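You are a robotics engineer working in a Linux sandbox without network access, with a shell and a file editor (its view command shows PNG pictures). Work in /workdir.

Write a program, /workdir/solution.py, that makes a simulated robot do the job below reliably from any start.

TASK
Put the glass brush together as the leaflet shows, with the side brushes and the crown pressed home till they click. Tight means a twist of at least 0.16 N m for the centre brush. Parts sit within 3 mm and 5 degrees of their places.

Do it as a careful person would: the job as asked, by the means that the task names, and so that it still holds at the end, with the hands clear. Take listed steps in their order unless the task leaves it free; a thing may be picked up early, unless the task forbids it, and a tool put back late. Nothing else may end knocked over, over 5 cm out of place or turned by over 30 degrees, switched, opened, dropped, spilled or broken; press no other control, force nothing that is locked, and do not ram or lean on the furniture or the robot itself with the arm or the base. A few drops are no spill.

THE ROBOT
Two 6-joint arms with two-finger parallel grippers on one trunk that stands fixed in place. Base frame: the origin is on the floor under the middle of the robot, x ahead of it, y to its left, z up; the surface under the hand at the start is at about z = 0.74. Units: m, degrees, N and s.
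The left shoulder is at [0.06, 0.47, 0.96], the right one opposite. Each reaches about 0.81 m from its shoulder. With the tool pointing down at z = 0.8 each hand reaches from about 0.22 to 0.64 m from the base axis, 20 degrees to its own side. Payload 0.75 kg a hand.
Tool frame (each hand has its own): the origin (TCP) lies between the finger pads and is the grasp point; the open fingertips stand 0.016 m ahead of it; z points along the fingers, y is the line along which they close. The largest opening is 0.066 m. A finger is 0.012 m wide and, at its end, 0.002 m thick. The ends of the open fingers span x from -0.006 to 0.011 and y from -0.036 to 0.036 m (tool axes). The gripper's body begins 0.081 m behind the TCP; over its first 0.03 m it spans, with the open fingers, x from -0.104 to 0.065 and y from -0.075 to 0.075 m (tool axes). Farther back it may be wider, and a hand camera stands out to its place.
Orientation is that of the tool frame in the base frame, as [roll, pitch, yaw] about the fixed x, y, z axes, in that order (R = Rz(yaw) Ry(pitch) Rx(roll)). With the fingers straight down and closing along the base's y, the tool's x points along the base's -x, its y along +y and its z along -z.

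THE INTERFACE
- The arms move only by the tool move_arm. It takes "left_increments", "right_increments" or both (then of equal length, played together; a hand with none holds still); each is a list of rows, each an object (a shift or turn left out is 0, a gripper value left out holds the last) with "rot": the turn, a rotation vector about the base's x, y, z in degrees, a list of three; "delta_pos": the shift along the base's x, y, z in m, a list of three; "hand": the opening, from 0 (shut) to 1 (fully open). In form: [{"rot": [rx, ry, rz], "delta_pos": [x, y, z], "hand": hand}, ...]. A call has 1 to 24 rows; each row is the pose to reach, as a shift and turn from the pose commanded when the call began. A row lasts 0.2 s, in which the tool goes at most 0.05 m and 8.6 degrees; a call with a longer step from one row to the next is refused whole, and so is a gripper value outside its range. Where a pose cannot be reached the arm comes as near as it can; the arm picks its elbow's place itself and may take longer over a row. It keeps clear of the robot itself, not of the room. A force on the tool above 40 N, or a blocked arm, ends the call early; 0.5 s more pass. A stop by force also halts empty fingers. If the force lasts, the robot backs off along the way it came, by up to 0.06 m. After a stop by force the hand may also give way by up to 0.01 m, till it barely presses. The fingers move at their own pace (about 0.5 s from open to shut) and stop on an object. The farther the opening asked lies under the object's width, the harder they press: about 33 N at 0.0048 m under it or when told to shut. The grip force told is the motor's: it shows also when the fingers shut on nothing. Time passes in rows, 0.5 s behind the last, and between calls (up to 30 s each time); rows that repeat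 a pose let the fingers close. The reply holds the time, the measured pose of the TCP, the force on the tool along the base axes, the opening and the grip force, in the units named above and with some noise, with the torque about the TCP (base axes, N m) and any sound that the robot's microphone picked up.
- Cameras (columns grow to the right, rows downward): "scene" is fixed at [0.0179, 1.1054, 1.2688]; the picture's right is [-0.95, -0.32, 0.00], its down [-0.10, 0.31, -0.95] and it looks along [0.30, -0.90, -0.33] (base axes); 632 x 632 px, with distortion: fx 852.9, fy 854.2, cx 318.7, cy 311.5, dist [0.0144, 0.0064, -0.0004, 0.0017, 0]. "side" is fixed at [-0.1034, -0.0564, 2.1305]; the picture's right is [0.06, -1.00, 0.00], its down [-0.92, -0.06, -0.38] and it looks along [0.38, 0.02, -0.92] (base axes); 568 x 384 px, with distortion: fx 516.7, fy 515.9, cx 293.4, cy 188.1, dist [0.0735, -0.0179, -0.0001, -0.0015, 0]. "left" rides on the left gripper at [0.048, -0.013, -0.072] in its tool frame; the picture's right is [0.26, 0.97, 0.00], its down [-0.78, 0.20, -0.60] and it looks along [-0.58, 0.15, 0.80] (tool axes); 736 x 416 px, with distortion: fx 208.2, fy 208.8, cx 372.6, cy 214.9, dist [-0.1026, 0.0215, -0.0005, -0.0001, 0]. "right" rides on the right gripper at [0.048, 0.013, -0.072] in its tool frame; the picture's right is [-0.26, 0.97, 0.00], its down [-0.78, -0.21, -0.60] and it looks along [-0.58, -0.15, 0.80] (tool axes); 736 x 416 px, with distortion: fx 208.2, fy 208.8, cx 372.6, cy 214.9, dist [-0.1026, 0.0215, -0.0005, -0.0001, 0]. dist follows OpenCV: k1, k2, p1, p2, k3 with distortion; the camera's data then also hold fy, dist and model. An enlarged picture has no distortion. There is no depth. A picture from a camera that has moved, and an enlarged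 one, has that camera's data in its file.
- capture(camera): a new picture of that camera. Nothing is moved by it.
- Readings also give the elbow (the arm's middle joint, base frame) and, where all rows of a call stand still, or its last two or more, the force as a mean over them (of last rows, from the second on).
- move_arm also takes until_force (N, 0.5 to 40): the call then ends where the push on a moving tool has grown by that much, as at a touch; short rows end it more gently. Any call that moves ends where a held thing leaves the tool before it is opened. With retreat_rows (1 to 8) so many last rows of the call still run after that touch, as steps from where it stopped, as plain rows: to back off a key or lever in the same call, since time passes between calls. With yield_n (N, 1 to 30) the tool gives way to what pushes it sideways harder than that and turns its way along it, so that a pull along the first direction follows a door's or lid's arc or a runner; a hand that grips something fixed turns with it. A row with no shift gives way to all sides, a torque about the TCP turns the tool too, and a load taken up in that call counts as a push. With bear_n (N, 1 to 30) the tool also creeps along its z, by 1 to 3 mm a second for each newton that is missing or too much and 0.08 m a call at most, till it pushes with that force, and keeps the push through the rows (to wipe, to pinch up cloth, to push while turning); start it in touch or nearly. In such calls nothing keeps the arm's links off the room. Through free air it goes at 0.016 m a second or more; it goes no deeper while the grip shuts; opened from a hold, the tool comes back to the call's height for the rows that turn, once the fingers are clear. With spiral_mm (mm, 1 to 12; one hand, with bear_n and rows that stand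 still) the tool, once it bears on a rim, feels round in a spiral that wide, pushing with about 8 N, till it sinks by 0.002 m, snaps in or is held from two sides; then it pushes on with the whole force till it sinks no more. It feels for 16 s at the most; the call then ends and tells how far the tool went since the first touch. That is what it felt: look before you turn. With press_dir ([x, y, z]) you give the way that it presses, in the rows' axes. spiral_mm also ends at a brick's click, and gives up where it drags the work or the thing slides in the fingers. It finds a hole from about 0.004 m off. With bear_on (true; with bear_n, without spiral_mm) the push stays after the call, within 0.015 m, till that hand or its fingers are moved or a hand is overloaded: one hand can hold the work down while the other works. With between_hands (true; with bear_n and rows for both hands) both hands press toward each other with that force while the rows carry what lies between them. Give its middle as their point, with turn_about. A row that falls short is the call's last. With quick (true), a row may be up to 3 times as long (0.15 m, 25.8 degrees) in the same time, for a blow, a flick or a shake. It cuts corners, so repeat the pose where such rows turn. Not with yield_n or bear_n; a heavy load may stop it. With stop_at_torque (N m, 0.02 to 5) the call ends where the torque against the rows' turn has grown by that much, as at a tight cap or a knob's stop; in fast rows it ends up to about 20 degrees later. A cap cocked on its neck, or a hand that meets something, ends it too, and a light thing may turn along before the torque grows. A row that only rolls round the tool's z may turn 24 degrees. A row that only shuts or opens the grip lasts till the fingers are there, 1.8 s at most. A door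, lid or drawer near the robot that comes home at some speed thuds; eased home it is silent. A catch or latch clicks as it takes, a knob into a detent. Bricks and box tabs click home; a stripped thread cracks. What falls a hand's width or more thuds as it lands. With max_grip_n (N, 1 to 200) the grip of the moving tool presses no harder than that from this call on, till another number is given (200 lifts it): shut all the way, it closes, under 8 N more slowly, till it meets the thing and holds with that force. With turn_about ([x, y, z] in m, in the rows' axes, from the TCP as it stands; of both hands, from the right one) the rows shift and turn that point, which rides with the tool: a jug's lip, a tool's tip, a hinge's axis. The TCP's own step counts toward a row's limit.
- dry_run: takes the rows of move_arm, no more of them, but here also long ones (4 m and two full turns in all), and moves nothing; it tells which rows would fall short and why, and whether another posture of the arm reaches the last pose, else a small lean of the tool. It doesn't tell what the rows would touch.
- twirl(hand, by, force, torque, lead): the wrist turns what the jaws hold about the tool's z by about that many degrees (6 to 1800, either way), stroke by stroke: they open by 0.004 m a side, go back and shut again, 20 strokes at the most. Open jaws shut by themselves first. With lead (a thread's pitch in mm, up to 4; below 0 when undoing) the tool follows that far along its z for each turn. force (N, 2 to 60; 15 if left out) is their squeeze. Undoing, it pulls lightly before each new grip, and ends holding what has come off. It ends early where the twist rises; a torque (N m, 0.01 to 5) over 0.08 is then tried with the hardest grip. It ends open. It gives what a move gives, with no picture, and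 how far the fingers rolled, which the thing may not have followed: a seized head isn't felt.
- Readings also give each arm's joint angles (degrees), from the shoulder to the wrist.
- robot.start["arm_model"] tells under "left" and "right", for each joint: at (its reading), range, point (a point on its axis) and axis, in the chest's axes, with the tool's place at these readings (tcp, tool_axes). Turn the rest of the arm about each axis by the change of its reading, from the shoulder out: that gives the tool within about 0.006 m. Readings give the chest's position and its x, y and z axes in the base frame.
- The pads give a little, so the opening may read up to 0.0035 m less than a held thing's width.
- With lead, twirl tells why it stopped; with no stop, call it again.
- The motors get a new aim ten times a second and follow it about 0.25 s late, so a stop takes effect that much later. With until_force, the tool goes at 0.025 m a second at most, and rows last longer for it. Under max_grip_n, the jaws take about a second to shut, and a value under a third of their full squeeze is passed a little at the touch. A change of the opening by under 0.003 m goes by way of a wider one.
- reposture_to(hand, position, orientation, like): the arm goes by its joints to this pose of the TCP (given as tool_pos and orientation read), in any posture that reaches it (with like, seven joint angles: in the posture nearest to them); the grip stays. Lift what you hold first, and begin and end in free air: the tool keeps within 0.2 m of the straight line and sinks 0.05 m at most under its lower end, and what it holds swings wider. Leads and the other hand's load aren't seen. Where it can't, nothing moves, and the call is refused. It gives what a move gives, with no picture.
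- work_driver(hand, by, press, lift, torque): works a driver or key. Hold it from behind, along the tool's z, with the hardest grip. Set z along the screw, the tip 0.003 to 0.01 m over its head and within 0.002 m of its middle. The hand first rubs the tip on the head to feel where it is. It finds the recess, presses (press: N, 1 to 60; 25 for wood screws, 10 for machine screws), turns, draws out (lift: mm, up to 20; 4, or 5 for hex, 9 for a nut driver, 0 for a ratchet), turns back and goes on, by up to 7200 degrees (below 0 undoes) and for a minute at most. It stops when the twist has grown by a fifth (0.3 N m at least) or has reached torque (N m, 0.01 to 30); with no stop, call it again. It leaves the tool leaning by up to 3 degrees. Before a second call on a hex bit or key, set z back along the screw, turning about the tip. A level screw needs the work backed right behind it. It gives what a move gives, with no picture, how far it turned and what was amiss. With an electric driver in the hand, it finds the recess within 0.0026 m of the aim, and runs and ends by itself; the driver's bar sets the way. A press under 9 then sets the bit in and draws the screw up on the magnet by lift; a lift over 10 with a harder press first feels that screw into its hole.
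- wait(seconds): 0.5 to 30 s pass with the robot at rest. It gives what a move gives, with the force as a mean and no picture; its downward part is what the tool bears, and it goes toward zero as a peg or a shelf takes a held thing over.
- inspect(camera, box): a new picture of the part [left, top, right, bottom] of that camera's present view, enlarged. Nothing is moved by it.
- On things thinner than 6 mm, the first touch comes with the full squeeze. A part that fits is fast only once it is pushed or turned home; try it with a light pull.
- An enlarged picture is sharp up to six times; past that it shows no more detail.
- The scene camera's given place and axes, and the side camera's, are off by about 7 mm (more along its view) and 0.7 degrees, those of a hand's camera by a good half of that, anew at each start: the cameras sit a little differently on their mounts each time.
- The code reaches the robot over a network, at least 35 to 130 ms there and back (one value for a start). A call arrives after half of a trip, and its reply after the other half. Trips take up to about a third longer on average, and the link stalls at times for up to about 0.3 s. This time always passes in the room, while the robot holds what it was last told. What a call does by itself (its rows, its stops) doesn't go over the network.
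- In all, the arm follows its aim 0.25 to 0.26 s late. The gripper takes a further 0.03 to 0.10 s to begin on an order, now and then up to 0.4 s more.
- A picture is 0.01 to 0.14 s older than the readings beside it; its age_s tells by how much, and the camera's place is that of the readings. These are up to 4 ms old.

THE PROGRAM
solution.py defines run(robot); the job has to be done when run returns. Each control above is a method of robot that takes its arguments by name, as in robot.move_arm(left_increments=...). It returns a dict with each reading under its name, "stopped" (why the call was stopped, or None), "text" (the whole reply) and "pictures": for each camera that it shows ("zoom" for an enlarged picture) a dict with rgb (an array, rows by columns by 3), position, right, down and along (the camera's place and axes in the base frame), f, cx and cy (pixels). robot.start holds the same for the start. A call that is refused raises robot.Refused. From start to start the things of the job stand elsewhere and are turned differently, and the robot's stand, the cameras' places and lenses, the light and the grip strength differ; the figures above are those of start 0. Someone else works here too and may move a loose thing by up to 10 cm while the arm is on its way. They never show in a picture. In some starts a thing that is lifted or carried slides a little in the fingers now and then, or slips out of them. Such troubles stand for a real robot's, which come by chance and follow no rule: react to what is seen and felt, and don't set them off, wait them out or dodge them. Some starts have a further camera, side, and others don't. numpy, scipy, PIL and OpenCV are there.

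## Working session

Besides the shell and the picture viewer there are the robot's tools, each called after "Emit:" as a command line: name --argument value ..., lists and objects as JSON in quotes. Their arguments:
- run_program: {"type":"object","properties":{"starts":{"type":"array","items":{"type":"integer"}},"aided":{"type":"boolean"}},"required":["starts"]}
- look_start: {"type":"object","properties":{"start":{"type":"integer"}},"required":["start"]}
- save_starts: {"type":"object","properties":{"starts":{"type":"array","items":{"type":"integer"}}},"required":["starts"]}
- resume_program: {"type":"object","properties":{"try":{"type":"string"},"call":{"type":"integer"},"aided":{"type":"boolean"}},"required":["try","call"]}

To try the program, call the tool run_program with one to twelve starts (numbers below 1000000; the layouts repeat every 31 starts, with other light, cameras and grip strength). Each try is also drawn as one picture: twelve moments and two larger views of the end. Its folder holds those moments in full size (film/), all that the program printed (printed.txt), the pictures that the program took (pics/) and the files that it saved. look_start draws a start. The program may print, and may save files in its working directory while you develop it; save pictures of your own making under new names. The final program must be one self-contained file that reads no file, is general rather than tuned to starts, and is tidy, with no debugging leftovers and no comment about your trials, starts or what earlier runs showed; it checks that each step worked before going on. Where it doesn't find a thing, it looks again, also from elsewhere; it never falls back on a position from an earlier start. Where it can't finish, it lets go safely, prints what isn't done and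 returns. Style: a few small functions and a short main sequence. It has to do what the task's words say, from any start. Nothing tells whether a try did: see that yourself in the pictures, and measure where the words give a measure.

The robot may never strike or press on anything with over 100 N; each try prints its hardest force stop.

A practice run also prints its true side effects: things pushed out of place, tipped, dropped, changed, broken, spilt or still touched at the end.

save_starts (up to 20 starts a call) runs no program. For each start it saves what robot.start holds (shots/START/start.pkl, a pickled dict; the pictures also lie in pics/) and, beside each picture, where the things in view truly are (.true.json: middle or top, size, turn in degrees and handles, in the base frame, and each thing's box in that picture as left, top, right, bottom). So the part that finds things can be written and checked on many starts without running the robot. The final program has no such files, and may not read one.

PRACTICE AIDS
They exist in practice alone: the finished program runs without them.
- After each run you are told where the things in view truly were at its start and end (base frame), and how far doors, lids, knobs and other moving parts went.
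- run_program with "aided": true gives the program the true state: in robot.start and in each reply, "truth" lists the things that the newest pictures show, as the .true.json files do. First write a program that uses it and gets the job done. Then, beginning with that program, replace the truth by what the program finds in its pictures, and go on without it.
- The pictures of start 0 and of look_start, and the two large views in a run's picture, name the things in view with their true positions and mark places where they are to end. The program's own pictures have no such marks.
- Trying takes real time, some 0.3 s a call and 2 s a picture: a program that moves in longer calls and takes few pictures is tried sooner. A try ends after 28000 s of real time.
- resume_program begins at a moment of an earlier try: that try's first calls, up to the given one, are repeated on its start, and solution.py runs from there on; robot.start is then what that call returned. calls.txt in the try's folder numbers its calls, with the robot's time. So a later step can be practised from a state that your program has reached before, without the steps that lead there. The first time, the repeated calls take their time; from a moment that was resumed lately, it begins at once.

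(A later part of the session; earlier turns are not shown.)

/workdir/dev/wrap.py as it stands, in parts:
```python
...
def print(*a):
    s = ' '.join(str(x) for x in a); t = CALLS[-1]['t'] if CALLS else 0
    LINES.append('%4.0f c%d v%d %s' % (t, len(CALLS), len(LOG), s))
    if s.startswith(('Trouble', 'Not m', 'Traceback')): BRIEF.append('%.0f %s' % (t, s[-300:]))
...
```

View /tmp/a.png

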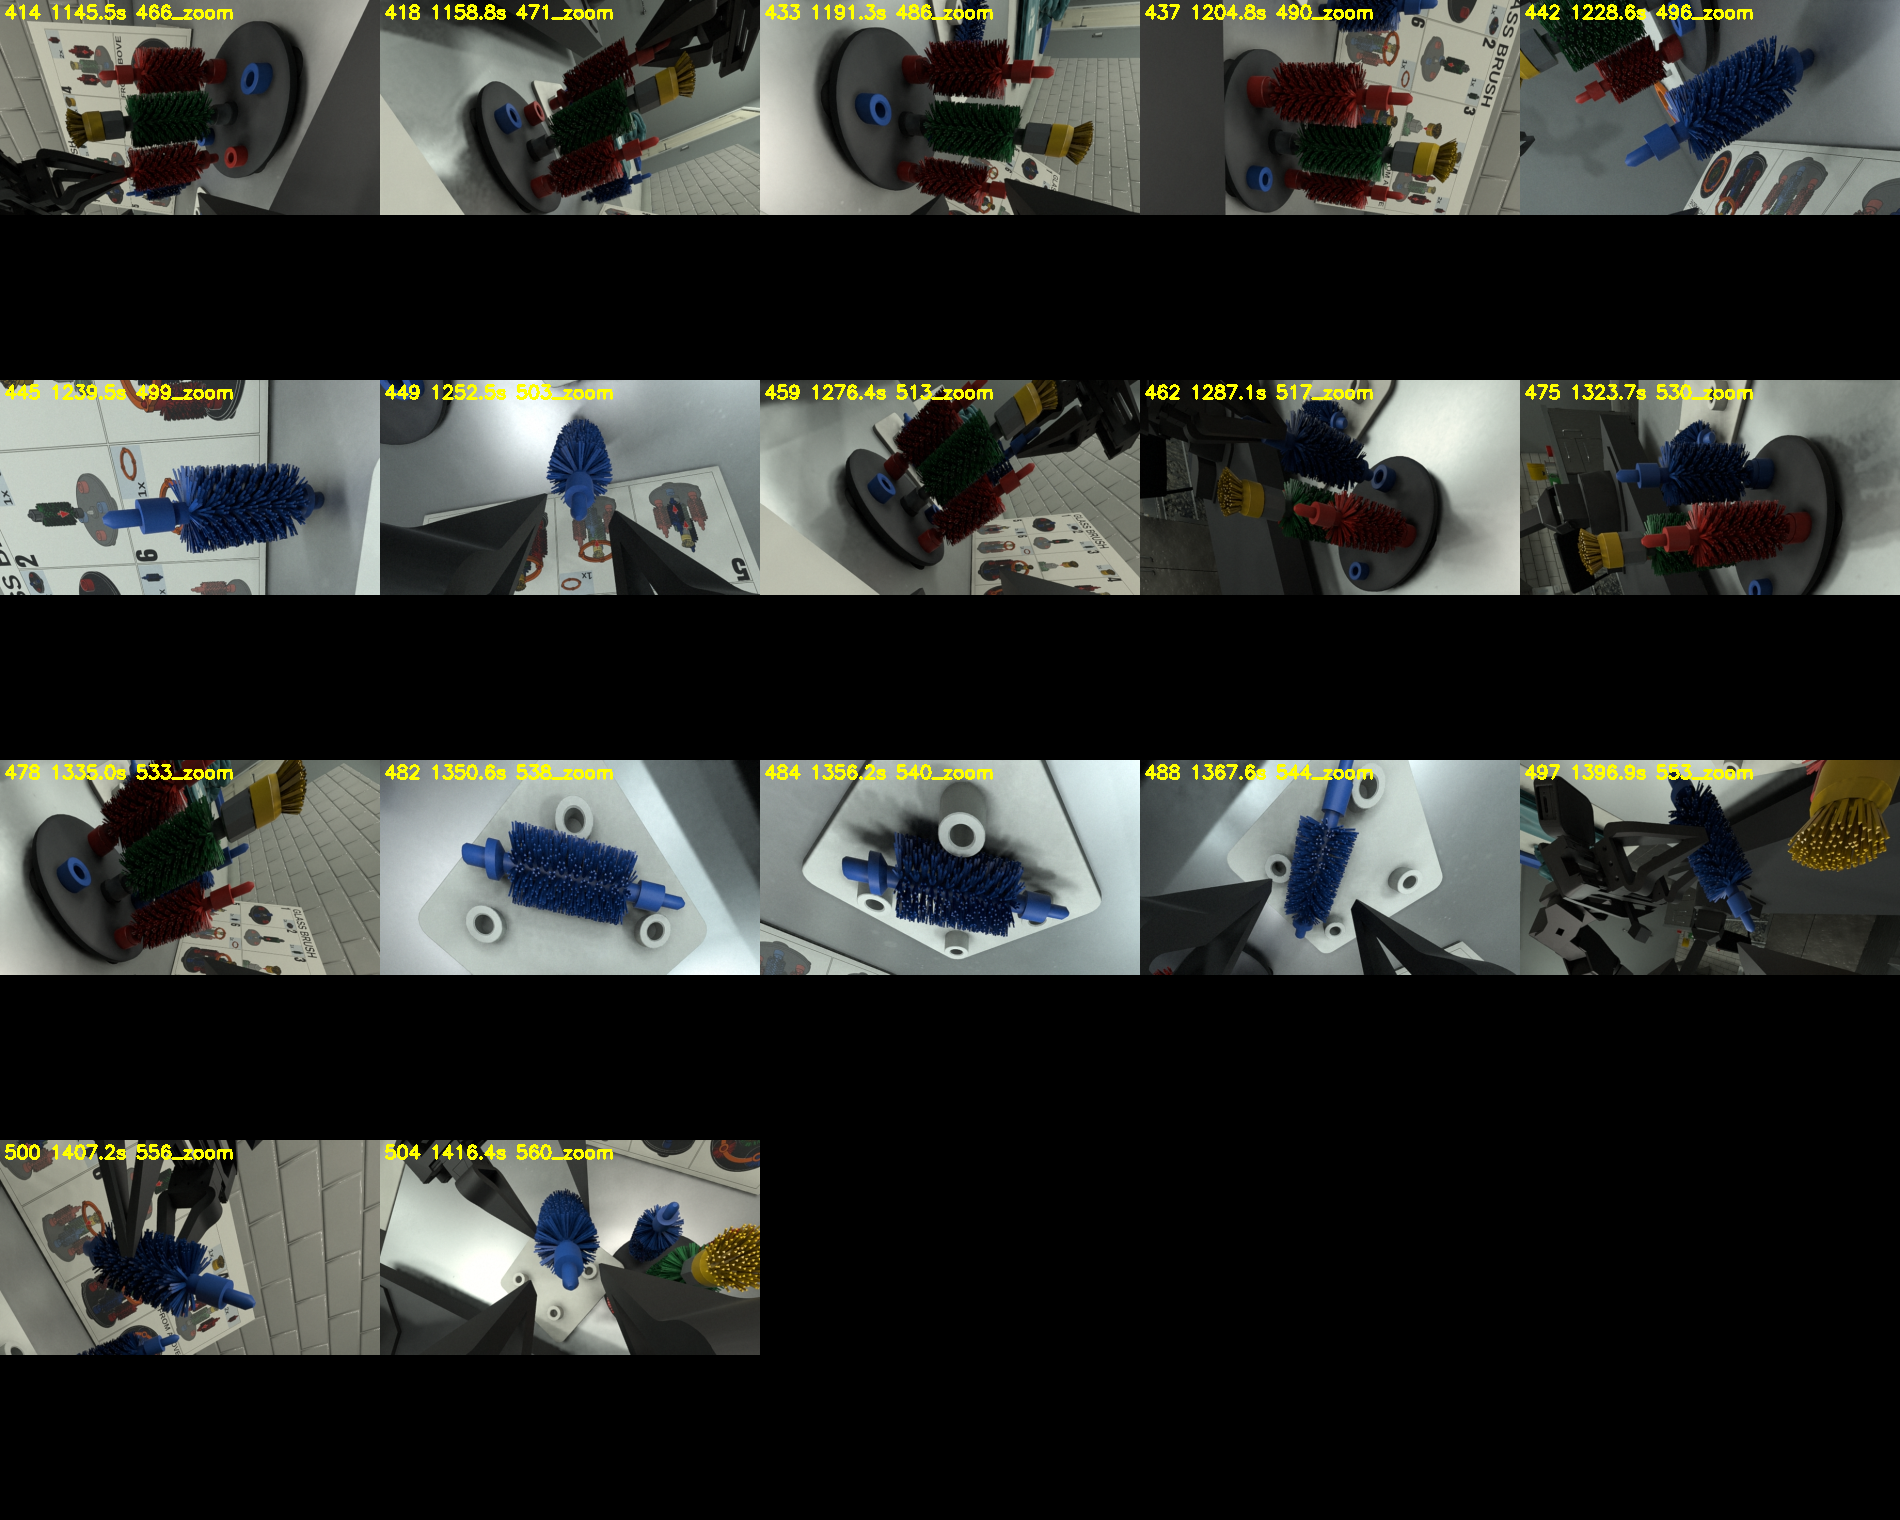

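View /tmp/b.png

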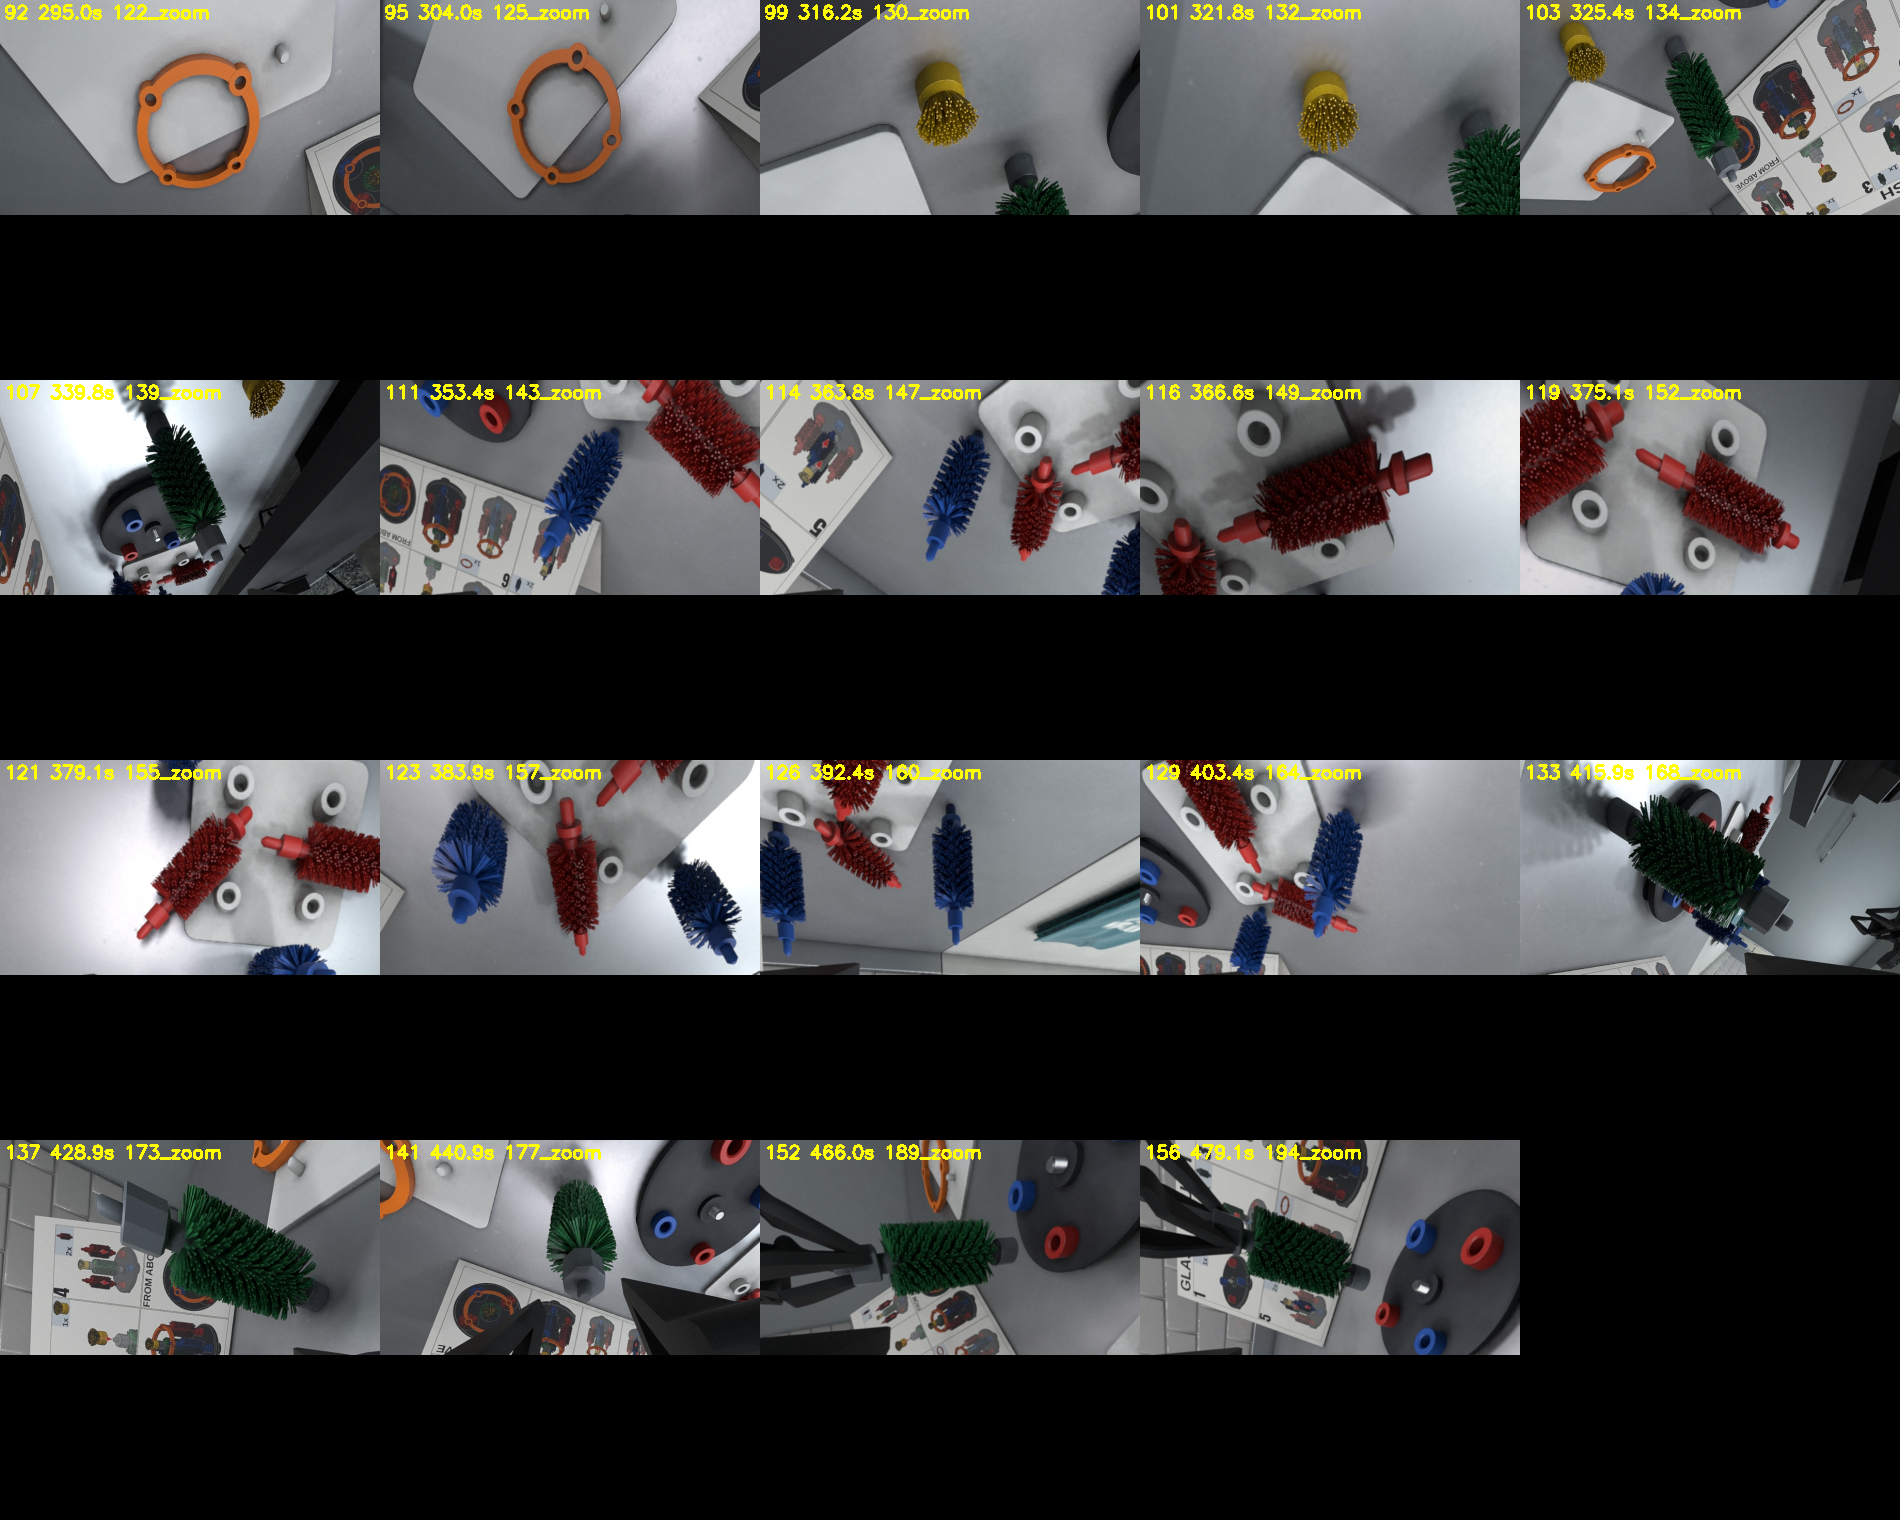

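```bash
cd /workdir; sed -n 486,498p runs/036_start25/calls.txt; sed -n 140,153p runs/036_start29/calls.txt; cat > solution.py <<'E'
def run(robot):
    s = robot.start
    print({k: s[k] for k in s if k.endswith(('width', 'tool_pos', 'force'))})
    robot.inspect(camera='scene', box=[60, 250, 460, 600])
E
```

```text
486 1365.9 s move_arm
487 1367.5 s move_arm
488 1367.6 s inspect
489 1370.0 s move_arm
490 1371.4 s move_arm
491 1372.8 s move_arm
492 1378.9 s move_arm
493 1381.5 s move_arm
494 1388.1 s move_arm
495 1393.7 s move_arm
496 1396.8 s move_arm
497 1396.9 s inspect
498 1402.7 s move_arm
140 440.9 s move_arm
141 440.9 s inspect
142 443.2 s move_arm
143 444.6 s move_arm
144 446.0 s move_arm
145 447.4 s move_arm
146 450.0 s move_arm
147 455.5 s move_arm
148 456.6 s move_arm
149 458.0 s move_arm
150 463.8 s move_arm
151 465.9 s move_arm
152 466.0 s inspect
153 471.7 s move_arm
```

Emit:
resume_program --try "036_start25" --call 492

```text
start 25: the program ran to its end; ended at 1379 s after 1 calls; force stops 0; side effects: gb rack is still touched; gb side2 is still touched; picture: runs/037_start25/film.png
truly, at the start (base frame, m): brush base middle [0.344, -0.005, 0.763], turned -89.0 degrees; guide ring middle [0.424, -0.37, 0.753], turned 33.0 degrees; centre brush middle [0.315, -0.146, 0.827], turned 83.0 degrees; crown brush middle [0.323, -0.22, 0.767], turned -38.0 degrees; side brush middle [0.357, 0.374, 0.819], turned 61.0 degrees; side brush middle [0.474, 0.174, 0.819], turned 149.0 degrees; side brush middle [0.309, 0.222, 0.771], turned -143.0 degrees; side brush middle [0.33, 0.128, 0.819], turned -179.0 degrees; side brush board middle [0.335, 0.24, 0.753], turned -90.0 degrees; centre brush board middle [0.335, -0.29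, 0.752], turned -90.0 degrees; glass brush leaflet middle [0.632, 0.116, 0.873], turned -94.0 degrees
truly, at the end (base frame, m): brush base middle [0.345, -0.005, 0.763], turned -89.0 degrees; guide ring middle [0.424, -0.37, 0.753], turned 33.0 degrees; centre brush middle [0.345, -0.005, 0.857], turned 77.0 degrees; crown brush middle [0.345, -0.005, 0.951], turned -159.0 degrees; side brush middle [0.386, -0.045, 0.843], turned 147.0 degrees; side brush middle [0.385, 0.037, 0.843], turned 44.0 degrees; side brush middle [0.311, 0.225, 0.773], turned -144.0 degrees; side brush middle [0.303, 0.036, 0.843], turned 172.0 degrees; side brush board middle [0.338, 0.243, 0.753], turned -90.0 degrees; glass brush leaflet middle [0.632, 0.116, 0.873], turned -94.0 degrees; centre brush board middle [0.335, -0.29, 0.752], turned -90.0 degrees
{'left_tool_pos': [0.318, 0.2103, 0.7809], 'left_force': [0.8, -0.1, 0.9], 'left_mean force': [0.69, 0.3, 1.05], 'left_width': 0.0517, 'left_gripper_force': 33.2, 'right_tool_pos': [0.3227, -0.3995, 1.1179], 'right_force': [1.2, -1.3, 0.1], 'right_mean force': [0.62, 0.07, -0.05], 'right_width': 0.0325, 'right_gripper_force': 0.1}
```

```bash
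cd /workdir; cat src/e_survey.py
```

```text
# ---------------------------------------------------------------- finding things

def grid(xs, ys, zs):
    return np.stack(np.meshgrid(xs, ys, zs, indexing='ij'), -1)


def overview(cell, count):
    """Wide pictures that together show the whole table and the leaflet from several sides."""
    points = grid(np.linspace(0.24, 0.72, 9), np.linspace(-0.6, 0.48, 19), [0.77, 0.88]).reshape(-1, 3)
    points = points[(points[:, 2] > 0.8) == (points[:, 0] > 0.62)]
    wanted, views = np.ones(len(points)), []
    for arm in cell.arms:
        for _ in range(count):
            targets = points[random.integers(len(points), size=12000)]
            q = cell.viewpoints(arm, targets, (0.3, 0.5), len(targets))
            eyes = arm.tool(q) @ arm.eye
            local = apply(inv(eyes), points)
            arm.camera.pose = np.eye(4)
            seen = arm.camera.project(local)[1] * np.clip(2.5 - 3.5 * norm(local, axis=-1), 0, 1)
            earlier = np.reshape([view.pose[:3, 3] for view in views], (-1, 3))
            apart = cdist(eyes[:, :3, 3], earlier).min(1, initial=0.16)
            best = np.argmax(seen @ wanted * (apart + 0.03) / (8 + norm(q - arm.q, axis=1)))
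            cell.travel(arm, q[best])
            views.append(cell.snap(arm))
            wanted *= 1 - 0.6 * seen[best]
        cell.park(arm)
    return views


def sightings(cell, arm, count):
    """The base as one hand's camera sees it from so many different postures."""
    visited, sights, weights = [], [], (2, 2, 2, 1.5, 1.5, 0.7)
    while len(sights) < count:
        if len(visited) > len(sights) + 5:
            raise Trouble('the base is not seen well enough')
        options = cell.viewpoints(arm, cell.base.middle(), (0.24, 0.42))
        novelty = cdist(options * weights, np.array(visited or [arm.q]) * weights).min(1) * bool(visited)
        effort = 0.25 * norm(options - arm.q, axis=1) + 99 * (arm.tool(options)[:, 2, 2] > -0.5)
        visited.append(options[np.argmax(novelty - effort)])
        cell.travel(arm, visited[-1])
        view = cell.snap(arm, apply(cell.base.pose, grid([-0.07, 0.07], [-0.07, 0.07], [0.02]).reshape(-1, 3)))
        arm.told_eye = inv(arm.told_tool) @ view.told
        fit = find_base(view)
        if fit:
            sights.append((arm, view.told, inv(view.pose) @ fit.pose))
    cell.park(arm)
    return sights


def calibrate(cell):
    """Finds the base, and fits both arms' errors and the base's place to many looks at it."""
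    for arm in cell.arms:
        cell.park(arm)
    for count in (1, 4):
        fits = list(filter(None, map(find_base, overview(cell, count))))
        if fits:
            break
    else:
        raise Trouble('the base is not found')
    rough = levelled(max(fits, key=lambda fit: fit.merit).pose)
    cell.base = Thing('base', rough)
    sights = [sight for k, count in ((0, 8), (1, 9), (0, 1)) for sight in sightings(cell, cell.arms[k], count)]
    sizes = np.tile(np.repeat([1 * DEG, 3 * DEG, 5 * MM, 0.4 * DEG, 4 * MM, 0.4 * DEG], 3), 2)
    noise = np.array([0.4 * MM, 0.4 * MM, 0.6 * MM, 0.1 * DEG, 0.1 * DEG, 0.1 * DEG])

    def misfit(x):
        for arm, errors in zip(cell.arms, np.split(x[:36] * sizes, 2)):
            arm.adjust(errors)
        cell.base.pose = rough @ shift(*x[36:38] * MM) @ turn('z', x[38] * DEG)
        gaps = [inv(arm.camera_pose(told) @ seen) @ cell.base.pose for arm, told, seen in sights]
        return np.r_[np.ravel([untwist(T @ turn('z', np.pi * (T[0, 0] < 0))) / noise for T in gaps]), x[:36]]

    x = least_squares(misfit, least_squares(misfit, np.zeros(39)).x, loss='soft_l1', f_scale=2).x
    left = abs(misfit(x)[:-36]).reshape(-1, 6)
    DEBUG('calib', np.sqrt((left ** 2).mean(0)), 'max', left.max(0), 'last', left[-1, :2], 'x', abs(x[:36]).max().round(1))
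    if np.median(left) > 1.5 or left[:, :2].max() > 8 or abs(x[:36]).max() > 5:
        misfit(np.zeros(39))
        raise Trouble('the looks at the base do not agree')


def find_leaflet(views):
    """The foot of the leaning plane on which the pictures' prints agree best."""
    greys = [np.log(view.image.mean(2) + 20) for view in views]
    prints = [np.clip(cv2.GaussianBlur(g, (0, 0), 1.5) - cv2.GaussianBlur(g, (0, 0), 5), -0.15, 0.15) for g in greys]
    sheet = grid([0], np.arange(-0.5, 0.4, 0.008), np.arange(0.02, 0.29, 0.008))[0]

    def match(x, yaw):
        place = shift(x, 0, TABLE) @ turn('z', yaw)
        pixels, shown = map(np.array, zip(*[view.project(apply(place @ turn('y', LEAN), sheet)) for view in views]))
        values = shown * [view.lookup(image, p) for view, image, p in zip(views, prints, pixels)]
        agree = (values.sum(0) ** 2 - (values ** 2).sum(0)) / (shown.sum(0) * (shown.sum(0) - 1) + 2)
        agree = np.convolve(agree.sum(1), np.hanning(54) ** 0.1, 'same')
        return agree.max(), place @ shift(y=sheet[agree.argmax(), 0, 1])

    return max((match(x, yaw) for x in np.arange(0.48, 0.8, 0.006) for yaw in np.arange(-20, 21, 2) * DEG),
               key=lambda found: found[0])[1]


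def colour_evidence(views, colour, points):
    """How well the pictures agree that points have a colour (1) instead of being empty (-1)."""
    votes, count = np.zeros(points.shape[:-1], np.float32), 2
    for view in views:
        pixels, shown = view.project(points)
        vote = np.where(view.mask(colour), 1, np.any([view.mask(other) for other in HUES], 0) - 1.0)
        votes, count = votes + shown * view.lookup(vote, pixels), count + shown
    return votes / count


def resting_poses(thing):
    """The ways in which a thing may stand, lie or lean on the table, with its middle over the origin."""
    yaws = turn('z', np.arange(0, 360, 10) * DEG)
    if thing.name == 'base':
        return shift(z=TABLE) @ yaws
    if thing.name == 'guide ring':
        return shift(z=TABLE + 7 * MM) @ yaws[:9]
    lying = [shift(z=TABLE + max(3 * MM + thing.radius, 6 * MM + np.sin(rise) * thing.length / 2)) @ yaws
             @ turn('x', np.pi / 2 - rise) @ shift(z=-thing.length / 2) for rise in (0, 20 * DEG, 42 * DEG)]
    if thing.name == 'crown':
        lying = [[shift(z=TABLE + 3 * MM + thing.length) @ turn('x', np.pi)], lying[0][::4]]
    return np.vstack([[shift(z=TABLE + 3 * MM)], *lying])


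def resting_guesses(thing, T):
    """Guesses, with their slack, for a thing that is not held and is roughly at a pose."""
    plumb, free = (6, 6, 3, 0.2, 0.2, 1), (6, 6, 6, 6, 6, 1)
    if thing.name == 'base':
        yaws = sorted(range(-72, 91, 18), key=abs)
        return [(levelled(T) @ turn('z', yaw * DEG), (5, 5, 0.5, 0.15, 0.15, 8)) for yaw in yaws]
    if thing.name == 'guide ring':
        return [(T @ turn('z', yaw * DEG), (6, 6, 6, 6, 6, 10)) for yaw in (0, 15, -15, 30, -30, 45)]
    if thing.name == 'crown':
        others = shift(*along(T, thing.length / 2)[:2]) @ resting_poses(thing)
        return [(each, plumb if each[2, 2] > 0.97 else free) for each in (others[0], T, *others[1:])]
    if T[2, 2] > 0.97:
        return [(shift(*along(T, thing.length / 2)[:2], T[2, 3]), plumb)]
    bristles = max((size for _, size in thing.shape), key=lambda size: size[4])
    return [(T, free), (T @ shift(z=bristles[2] + bristles[3]) @ turn('x', np.pi), free)]


def likely_poses(cell, views, thing):
    """Yields the poses in which a thing's colours are best met in the pictures, place by place."""
    step, low = 6 * MM, TABLE + 6 * MM
    space = grid(np.arange(0.15, 0.8, step), np.arange(-0.75, 0.6, step), np.arange(low, 0.92, step))
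    taken = np.min([cell.from_leaflet(space)] + [other.distance(space) for other in cell.beside(thing)], 0) < 5 * MM
    bulk = grid(*[np.arange(-0.078, 0.079, step)] * 2, np.arange(0.004, min(thing.length, 0.17), step)).reshape(-1, 3)
    poses, scores = resting_poses(thing), []
    for colour in {colour for colour, _ in thing.shape} & set(HUES):
        core = bulk[thing.distance(bulk, np.eye(4), colour) < -2 * MM]
        if len(core):
            evidence = np.where(taken, -0.3, colour_evidence(views, colour, space)).astype(np.float32)
            core = apply(poses, core[np.linspace(0, len(core) - 1, 60).astype(int)])
            cells = np.rint((core - (0, 0, low)) / step).astype(int).clip(-99, space.shape[2] - 1)
            scores.append([np.mean([np.roll(evidence[:, :, k], (-i, -j), (0, 1)) for i, j, k in each], 0)
                           for each in cells])
    scores = np.mean(scores, 0)
    while scores.max() > 0.05:
        k, i, j = np.unravel_index(scores.argmax(), scores.shape)
        yield shift(*space[i, j, 0, :2]) @ poses[k]
        scores[:, norm(space[:, :, 0, :2] - space[i, j, 0, :2], axis=-1) < 0.04] = -1


def find(cell, views, thing, least):
    """Seeks a thing where it was last and then wherever its colours are; tells if it was found."""
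    last, best = [] if thing.pose is None else [thing.pose], None
    twins = [other for other in cell.beside(thing) if other.name == thing.name]
    for guess in itertools.chain(last, itertools.islice(likely_poses(cell, views, thing), 4)):
        middle = along(guess, thing.length / 2)
        near = sorted(views, key=lambda view: norm(view.pose[:3, 3] - middle) + (not view.project(middle)[1]))
        fit = best_fit(near[:4], thing.shape, resting_guesses(thing, guess), cell.beside(thing), 10)
        DEBUG(' find', thing.name[:6], len(views), along(fit.pose, thing.length / 2) / MM, 'up%.2f s%.2f %.0f' % (fit.pose[2, 2], fit.score, fit.support))
        SHOWN(thing, near[:4], fit)
        taken = any(twin.distance(along(fit.pose, thing.length / 2)[None]) < 0 for twin in twins)
        if fit.score > (best.score + 0.1 if best else least) and fit.support > 30 and not taken:
            best = fit
        if best and best.score > 0.45:
            break
    if best:
        thing.pose = best.pose
    return bool(best)


def refit(cell, thing, views, guesses, reach=8, least=0.37):
    """Corrects a thing's pose by new pictures; tells if they show it."""
    fit = best_fit(views, thing.shape, guesses, cell.beside(thing), reach)
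    SEEN(thing, views, fit)
    if fit.score > least:
        thing.pose = fit.pose
    return fit.score > least


def confirm(cell, views, part, earlier):
    """Tells if a part is where it was known to be, or else if enlarged pictures show it where it was found."""
    if earlier is not None and max(norm(along(earlier - part.pose, z)) for z in (0, part.length)) < 12 * MM:
        return True
    arm = cell.arms[int(part.middle()[1] < 0)]
    cell.park(cell.other(arm))
    views += cell.look(arm, part)
    return refit(cell, part, views[-2:], resting_guesses(part, part.pose), 10, 0.47)


def survey(cell):
    """From a safe height, finds the leaflet, the base and all parts that are neither held nor mounted."""
    known = {part: part.pose for part in cell.parts}
    doubtful = [part for part in cell.parts if all(arm.held is not part for arm in cell.arms)]
    cell.floor, views = HIGH, []
    for least in (0.3, 0.24, 0.2):
        cell.loose = [part for part in cell.parts if part not in doubtful]
        views += overview(cell, 4)
        KEEP(views)
        if cell.leaflet_width > 1:
            cell.leaflet, cell.leaflet_width = find_leaflet(views), 0.48
        if find(cell, views, cell.base, 0.3):
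            for part in sorted(doubtful, key=lambda part: part.pose is None):
                cell.loose += [part] * find(cell, views, part, least)
            for part in sorted(set(doubtful) & set(cell.loose), key=lambda part: part.middle()[1]):
                if confirm(cell, views, part, known.pop(part, None)):
                    doubtful.remove(part)
            if not doubtful:
                break
    across = np.concatenate([thing.marks()[:, 1] for thing in cell.things])
    cell.floor, cell.walls = LOW, (min(-WALL, across.min() - 10 * MM), max(WALL, across.max() + 10 * MM))
```

```bash
cd /workdir; cat src/b_vision.py
```

```text
# ---------------------------------------------------------------- pictures

TINTS = {'red': (.94, -.57, -.57), 'blue': (-.77, -.37, .94), 'green': (-.67, .94, -.47), 'yellow': (.5, .5, -1),
         'orange': (1, 0, -1), 'black': (-.33, -.33, -.33), 'grey': (.33, .33, .33)}
HUES = {'red': (-20, 13), 'orange': (13, 38), 'yellow': (38, 72), 'green': (85, 165), 'blue': (198, 255)}


class View:
    """A picture with its camera: told is the pose as read, pose the calibrated one."""

    def __init__(self, picture):
        axes = np.array([picture['right'], picture['down'], picture['along']]).T
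        self.told = self.pose = pose(Rotation.from_matrix(axes).as_matrix(), picture['position'])
        self.focal = np.array([picture['f'], picture.get('fy', picture['f'])])
        self.centre = np.array([picture['cx'], picture['cy']], float)
        self.lens = picture.get('dist', (0, 0))[:2]
        image = cv2.GaussianBlur(picture['rgb'].astype(np.float32), (0, 0), 0.8)
        pixels = image.reshape(-1, 3)[::7]
        grey = pixels[(pixels.max(1) < 240) & (pixels.min(1) > 40) & (pixels.min(1) > 0.7 * pixels.max(1))]
        if len(grey) > 100:
            image *= np.median(grey.mean(1, keepdims=True) / grey, axis=0)
        self.image, self.size = image, np.array(image.shape[1::-1])
        self.cover = np.full(image.shape[:2], 9, np.float32)

    def stretch(self, x):
        r2 = (x ** 2).sum(-1, keepdims=True)
        return 1 + self.lens[0] * r2 + self.lens[1] * r2 ** 2

    def pixels(self, points):
        X = (points - self.pose[:3, 3]) @ self.pose[:3, :3]
        x = np.clip(X[..., :2] / np.maximum(X[..., 2:], 1e-4), -5, 5)
        return x * self.stretch(x) * self.focal + self.centre

    def rays(self, pixels):
        x = bent = (np.asarray(pixels, float) - self.centre) / self.focal
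        for _ in range(20):
            x = bent / self.stretch(x)
        return np.concatenate([x, np.ones_like(x[..., :1])], -1) @ self.pose[:3, :3].T

    def on_level(self, pixels, z):
        rays = self.rays(pixels)
        return self.pose[:3, 3] + rays * (z - self.pose[2, 3]) / np.minimum(rays[..., 2:], -1e-3)

    def lookup(self, mask, pixels):
        u = np.clip(np.rint(pixels), 0, self.size - 1).astype(int)
        return mask[u[..., 1], u[..., 0]]

    def depth(self, points):
        return (points - self.pose[:3, 3]) @ self.pose[:3, 2]

    def project(self, points):
        """The pixels of points, and which of them lie in the picture and are not covered."""
        pixels, depth = self.pixels(points), self.depth(points)
        inside = ((pixels > 2) & (pixels < self.size - 3)).all(-1)
        return pixels, inside & (depth > 0) & (depth < self.lookup(self.cover, pixels))

    def hide(self, groups):
        """Marks what groups of balls (x, y, z, radius) cover, and from what depth on."""
        corners = np.array(list(itertools.product((-0.75, 0.75), repeat=3))) @ self.pose[:3, :3].T
        hulls = [(balls[:, None, :3] + (balls[:, None, 3:] + 1 * MM) * corners).reshape(-1, 3) for balls in groups]
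        hulls = [hull[self.depth(hull) > 8 * MM] for hull in hulls]
        for hull in sorted(filter(len, hulls), key=lambda hull: -self.depth(hull).min()):
            border = cv2.convexHull(np.clip(self.pixels(hull), -9e3, 9e3).astype(np.int32))
            cv2.fillConvexPoly(self.cover, border, float(self.depth(hull).min()) - 2 * MM)

    def mask(self, colour):
        hue, saturation, value = cv2.split(cv2.cvtColor(self.image, cv2.COLOR_RGB2HSV))
        hue = (hue + 20) % 360 - 20
        return (saturation > 0.4) & (saturation * value > 9) & (hue >= HUES[colour][0]) & (hue < HUES[colour][1])


def first_hit(size, eye, rays):
    """How far along each ray a solid is met (infinite where it is missed)."""
    x, y, z0, z1, r0, r1, bore, _ = size
    dz = np.where(abs(rays[:, 2]) < 1e-9, 1e-9, rays[:, 2])
    t0, t1 = np.sort([(z0 - eye[2]) / dz, (z1 - eye[2]) / dz], axis=0)
    t0, slope, o = np.maximum(t0, 0), (r1 - r0) / (z1 - z0), eye[:2] - (x, y)
    r_eye = r0 + slope * (eye[2] - z0)
    a = (rays[:, :2] ** 2).sum(1) - (slope * dz) ** 2
    b, c = rays[:, :2] @ o - r_eye * slope * dz, o @ o - r_eye ** 2
    wall = (-b - np.sqrt(np.maximum(b * b - a * c, 0))) / np.where(abs(a) < 1e-12, 1e-12, a)
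    wall = np.where((b * b > a * c) & (wall >= t0) & (wall <= t1), wall, np.inf)
    t = np.where(a * t0 ** 2 + 2 * b * t0 + c <= 0, t0, wall)
    through = np.maximum(norm(o + rays[:, :2] * t0[:, None], axis=1), norm(o + rays[:, :2] * t1[:, None], axis=1))
    return np.where((t1 > 0) & (through >= bore), t, np.inf)


def edges(size, eye, step=2 * MM):
    """Points on a solid's rims and flanks as seen from the eye, with their tangents."""
    x, y, z0, z1, r0, r1, bore, _ = size
    for z, r in [(z0, r0), (z1, r1)] + [(z0, bore), (z1, bore)] * bool(bore):
        a = np.linspace(0, 2 * np.pi, int(np.clip(2 * np.pi * r / step, 16, 120)), endpoint=False)
        yield np.c_[x + r * np.cos(a), y + r * np.sin(a), z + 0 * a, -np.sin(a), np.cos(a), 0 * a]
    o = eye[:2] - (x, y)
    cosine = (r0 + (r1 - r0) / (z1 - z0) * (eye[2] - z0)) / (norm(o) + 1e-9)
    for side in (-1, 1) * bool(abs(cosine) < 1):
        a = np.arctan2(o[1], o[0]) + side * np.arccos(cosine)
        foot, head = (np.array([x + r * np.cos(a), y + r * np.sin(a), z]) for r, z in [(r0, z0), (r1, z1)])
        n = max(2, int((z1 - z0) / step))
        yield np.c_[foot + (np.arange(n)[:, None] + 0.5) / n * (head - foot), np.tile(head - foot, (n, 1))]


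def outline(shape, eye):
    """Where a shape's colours end as seen from the eye: points, outward normals and their solids."""
    found = [np.vstack(list(edges(size, eye))) for _, size in shape]
    owner = np.repeat(np.arange(len(shape)), [len(f) for f in found])
    points, tangents = np.hsplit(np.vstack(found), 2)
    normals = unit(np.cross(tangents, points - eye))
    depth = np.array([[first_hit(size, eye, points + side * 0.4 * MM * normals - eye) for _, size in shape]
                      + [np.full(len(points), 9.0)] for side in (-1, 1)])
    flip = depth[1].argmin(0) == owner
    inner, outer = np.where(flip, depth[::-1], depth)
    colours = np.array([colour for colour, _ in shape] + [''])
    keep = (inner.argmin(0) == owner) & (colours[outer.argmin(0)] != colours[owner]) & (outer.min(0) > 0.99)
    return points[keep], np.where(flip[:, None], -normals, normals)[keep], owner[keep]


def match_outline(view, shape, T, reach, others):
    """Seeks the picture's edge beside each outline point: rows of gradient, offset, spread, weight."""
    points, normals, owner = outline(shape, apply(inv(T), view.pose[:3, 3]))
    world = apply(T, points)
    pixels, seen = view.project(world)
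    for other in others:
        eye, targets = apply(inv(other.pose), view.pose[:3, 3]), apply(inv(other.pose), world)
        for _, size in other.shape:
            seen &= first_hit(size, eye, targets - eye) > 0.995
    if not seen.any():
        return np.zeros((0, 9))
    points, normals, owner, world, pixels = (a[seen] for a in (points, normals, owner, world, pixels))
    across = (view.pixels(apply(T, points + 0.1 * MM * normals)) - pixels) / (0.1 * MM)
    scale, rough = norm(across, axis=1), np.array([size[7] for _, size in shape])[owner]
    span = np.maximum(reach + 2 * rough, 3 / scale)
    steps = np.linspace(-1.5, 1.5, 61)
    line = (pixels[:, None] + steps[:, None] * (across * span[:, None])[:, None]).astype(np.float32)
    rgb = cv2.remap(view.image, line[..., 0], line[..., 1], cv2.INTER_LINEAR, borderMode=cv2.BORDER_REPLICATE)
    colours = np.array([colour for colour, _ in shape])[owner]
    tint = np.einsum('ijk,ik->ij', rgb, np.array([TINTS[c] for c in colours]))
    light = rgb.mean(2)
    by_hue = np.isin(colours, list(HUES)) & ((rough > 0.6 * MM) | (reach > 2 * MM))
    tint = tint / (np.where(by_hue[:, None], light, light.mean(1, keepdims=True)) + 40)
    kernel = -steps[20:41] * np.exp(-0.5 * (steps[20:41] / 0.2) ** 2)
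    drop = np.lib.stride_tricks.sliding_window_view(tint, 21, axis=1) @ (2 * kernel / abs(kernel).sum())
    drop[colours == 'grey'] = abs(drop[colours == 'grey'])
    k = np.clip((drop * np.exp(-0.5 * steps[10:51] ** 2)).argmax(1), 1, 39)
    before, peak, after = (drop[np.arange(len(k)), k + i] for i in (-1, 0, 1))
    fine = np.clip(0.5 * (before - after) / np.minimum(before - 2 * peak + after, -1e-9), -1, 1)
    offset = (steps[10 + k] + 0.05 * fine) * span
    weight = np.clip(peak / 0.08 - 0.4, 0, 1) * view.project(apply(T, points + normals * offset[:, None]))[1]
    return np.c_[normals, np.cross(points, normals), offset, np.hypot(rough, 0.4 / scale), weight]


class Fit:
    """A shape's pose fitted to pictures; slack says how freely it may leave the guess (mm, degrees)."""

    def __init__(self, views, shape, guess, slack, reach=6, others=()):
        self.pose, prior = guess, np.diag(1 / (np.array(slack) * np.repeat([MM, DEG], 3)) ** 2)
        for span in np.r_[np.geomspace(reach, 1, int(2 + 2 * np.log2(reach))), 0.6, 0.6] * MM:
            rows = np.vstack([match_outline(view, shape, self.pose, span, others) for view in views])
            J, (offset, spread, weight), x = rows[:, :6], rows[:, 6:].T, np.zeros(6)
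            spread = np.maximum(spread, span / 5)
            for _ in range(5):
                agree = weight / (1 + ((J @ x - offset) / (2.5 * spread)) ** 2) ** 2
                information = J.T @ (J * (agree / spread ** 2)[:, None]) / 4 + prior
                pull = J.T @ (agree * offset / spread ** 2) / 4 - prior @ untwist(inv(guess) @ self.pose)
                x = np.linalg.solve(information, pull)
            self.pose = self.pose @ twist(x)
        self.count, self.support, self.score = len(agree), agree.sum(), agree.sum() / max(len(agree), 20)
        self.merit = self.score * self.support


def best_fit(views, shape, guesses, others=(), reach=8):
    """The best fit from pairs of guess and slack, and then from nudged ones, till one is good."""
    fits = []
    for k in range(len(guesses) + 4):
        if k < len(guesses):
            guess, slack = guesses[k]
        else:
            guess, slack = guesses[np.argmax([fit.merit for fit in fits[:len(guesses)]])]
            guess = guess @ twist(random.normal(0, 1, 6) * slack * np.repeat([MM, DEG], 3))
        fits.append(Fit(views, shape, guess, slack, reach, others))
        best = max(fits, key=lambda fit: fit.merit)
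        if best.score > 0.52 and k + 1 >= min(2, len(guesses)):
            break
    return best


def socket_blobs(view):
    for colour in ('red', 'blue'):
        _, _, stats, middles = cv2.connectedComponentsWithStats(view.mask(colour).astype(np.uint8))
        for area, pixel in zip(stats[1:, 4], middles[1:]):
            place = view.on_level(pixel, TABLE + 34 * MM)
            if 12 * MM < np.sqrt(area) * view.depth(place) / view.focal[0] < 45 * MM:
                yield colour, complex(*place[:2]), pixel


def find_base(view):
    """Fits the base to one picture by its red and blue sockets; the camera's pose may be rough."""
    blobs, best = list(socket_blobs(view)), None
    for (one, a, _), (other, b, _), side in itertools.product(blobs, blobs, (1, -1)):
        if (one, other) != ('red', 'blue') or not 60 * MM < abs(b - a) < 105 * MM:
            continue
        spoke = (b - a) / complex(-1, side)
        places = [a - spoke + spoke * 1j ** k for k in range(4)]
        pairs = [(np.r_[SOCKETS[k], 33] * MM, pixel) for k in range(4) for colour, place, pixel in blobs
                 if colour == SOCKET_COLOURS[k] and abs(place - places[k]) < 16 * MM]
        if len(pairs) < 3:
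            continue
        points, pixels = map(np.array, zip(*pairs))
        guess = shift((a - spoke).real, (a - spoke).imag, TABLE) @ turn('z', np.angle(spoke))
        x = least_squares(lambda x: np.r_[(view.pixels(apply(guess @ twist(x), points)) - pixels).ravel(),
                                          30 * x[3:5]], np.zeros(6)).x
        fit = Fit([view], SHAPES['base'], guess @ twist(x), (30, 30, 30, 8, 8, 20))
        if fit.score > (best.score if best else 0.45) and fit.support > 80:
            best = fit
        if best and best.score > 0.6:
            break
    return best
```

```bash
cd /workdir; cp dev/final_036.py solution.py; cat dev/wrap.py | head -120; ls runs/035_start42; grep -h -A3 "take\|pass" runs/035_start42/lines.txt | head -40
```

```text
import builtins
LINES = []; BRIEF = []
def print(*a):
    s = ' '.join(str(x) for x in a); t = CALLS[-1]['t'] if CALLS else 0
    LINES.append('%4.0f c%d v%d %s' % (t, len(CALLS), len(LOG), s))
    if s.startswith(('Trouble', 'Not m', 'Traceback')): BRIEF.append('%.0f %s' % (t, s[-300:]))
_run, _mount, _survey = run, mount, survey
def checkpoint(cell, tag):
    STATES.append(dict(tag=tag, call=len(CALLS), t=cell.reading['t'], arms=[{k: v for k, v in a.__dict__.items() if k in ('zeros', 'mount', 'eye', 'told_eye', 'aim', 'gap')} for a in cell.arms],
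        base=(cell.base.pose, cell.base.shape), loose=[(t.name, t.pose) for t in cell.loose], leaflet=cell.leaflet))
STATES = []
def mount(cell, step):
    checkpoint(cell, step.name); _mount(cell, step)
def run(robot):
    t0 = time.process_time()
    try: _run(robot)
    except Exception: print(traceback.format_exc())
    open('lines.txt', 'w').write('\n'.join(LINES) + '\n'); SAVE(); pickle.dump(STATES, open('states.pkl', 'wb'))
    builtins.print('mounted', sum('is mounted' in l for l in LINES), 'cpu %.0f' % (time.process_time() - t0), '|', ' '.join(BRIEF).replace('Trouble-FAULT', 'F').replace('Trouble: ', '')[:900])
calls.pkl
calls.txt
film
film.png
lines.txt
log.pkl
pics
printed.txt
solution.py
states.pkl
 441 c98 v24 take centre brush right 15 True
 455 c102 v24  see centre 1 mid [-0.5  0.3  0.8] rot [-0.  -0.1 -0. ] s0.74 n234
 462 c106 v25   grip t462 [ 0.7 -0.4  0.3] F [7.5 5.2 2.5] w28.6 
 486 c112 v25  see centre 2 mid [ 1.8  0.1 -5.8] rot [ 0.  -0.2 -0. ] s0.62 n536
--
 832 c243 v43 take crown left 25 True
 849 c247 v43  see crown 1 mid [ 0.3 -0.  -0.1] rot [ 0. -0.  0.] s0.75 n94
 853 c249 v44   grip t853 [ 0.1 -0.4  0.3] F [-7.5  9.3 -0.2] w30.8 
 883 c257 v44  see crown 2 mid [-1.  -1.8  2.6] rot [ 0.3  2.7 -0. ] s0.57 n143
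--
 951 c278 v50 take red brush left 100 False
 962 c281 v50  see red br 1 mid [-0.3 -0.   0.6] rot [-0.1  0.   0. ] s0.77 n222
 967 c283 v51   grip t967 [-0.4 -0.7  0.1] F [ 3.9 -1.5 -0.2] w44.2 
 969 c284 v51 pass 5
 998 c290 v51  see red br 2 mid [-1.4 -0.8 -1.1] rot [-0.1 -0.7 -0.1] s0.62 n419
1006 c292 v53  see red br 1 mid [-0.6 -0.3  1.7] rot [-0.1  0.1 -0. ] s0.61 n170
1010 c294 v54   grip t1010 [-0.1  0.7 -0.7] F [4.9 6.3 1.8] w16.5 
--
1123 c328 v60 take red brush left 20 True
1136 c331 v60  see red br 1 mid [-0.4  0.6  0.3] rot [-0.1 -0.   0. ] s0.78 n189
1141 c334 v61   grip t1141 [-0.  -0.4 -0.4] F [-4.7  3.7  0.3] w16.5 
1175 c342 v61  see red br 2 mid [ 1.7 -1.   1.6] rot [ 0.4 -0.4 -0. ] s0.60 n371
--
1256 c364 v67 take blue brush left 80 False
1269 c367 v67  see blue b 1 mid [-0.1 -0.2  0.2] rot [ 0.1 -0.   0. ] s0.70 n200
1275 c370 v68   snag t1275 [ 4.5 -1.6 10.3] F [-13.5   7.   15.5] w62.5 
1280 c373 v68 Trouble: something is in the way of the left hand.
--
1377 c393 v78 take blue brush left 75 False
1386 c395 v78  see blue b 1 mid [-0.1  0.  -0.3] rot [ 0.1 -0.   0. ] s0.70 n212
1393 c399 v79   grip t1393 [ 3.9 -2.6  5.1] F [ 2.3 -0.8  6.9] w46.2 
1397 c401 v79 pass 10
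1427 c407 v79  see blue b 2 mid [-5.5  1.8 -7.7] rot [-0.4  7.  -0.6] s0.58 n452
1435 c409 v81  see blue b 1 mid [ 0.8 -0.   1.7] rot [-0.1 -0.1  0. ] s0.72 n164
1439 c411 v82   grip t1439 [0.1 0.  0.2] F [4.3 7.  4. ] w16.5 
--
1562 c448 v88 take blue brush left 5 True
1576 c451 v88  see blue b 1 mid [-0.5  0.3  1.1] rot [ 0.  -0.1  0. ] s0.79 n171
1582 c455 v89   grip t1582 [ 0.4  0.4 -0.8] F [ 1.4 -0.5 -0.1] w16.5 
1616 c463 v89  see blue b 2 mid [ 1.  -1.6 -0.2] rot [ 0.3 -0.3 -0. ] s0.60 n401
```

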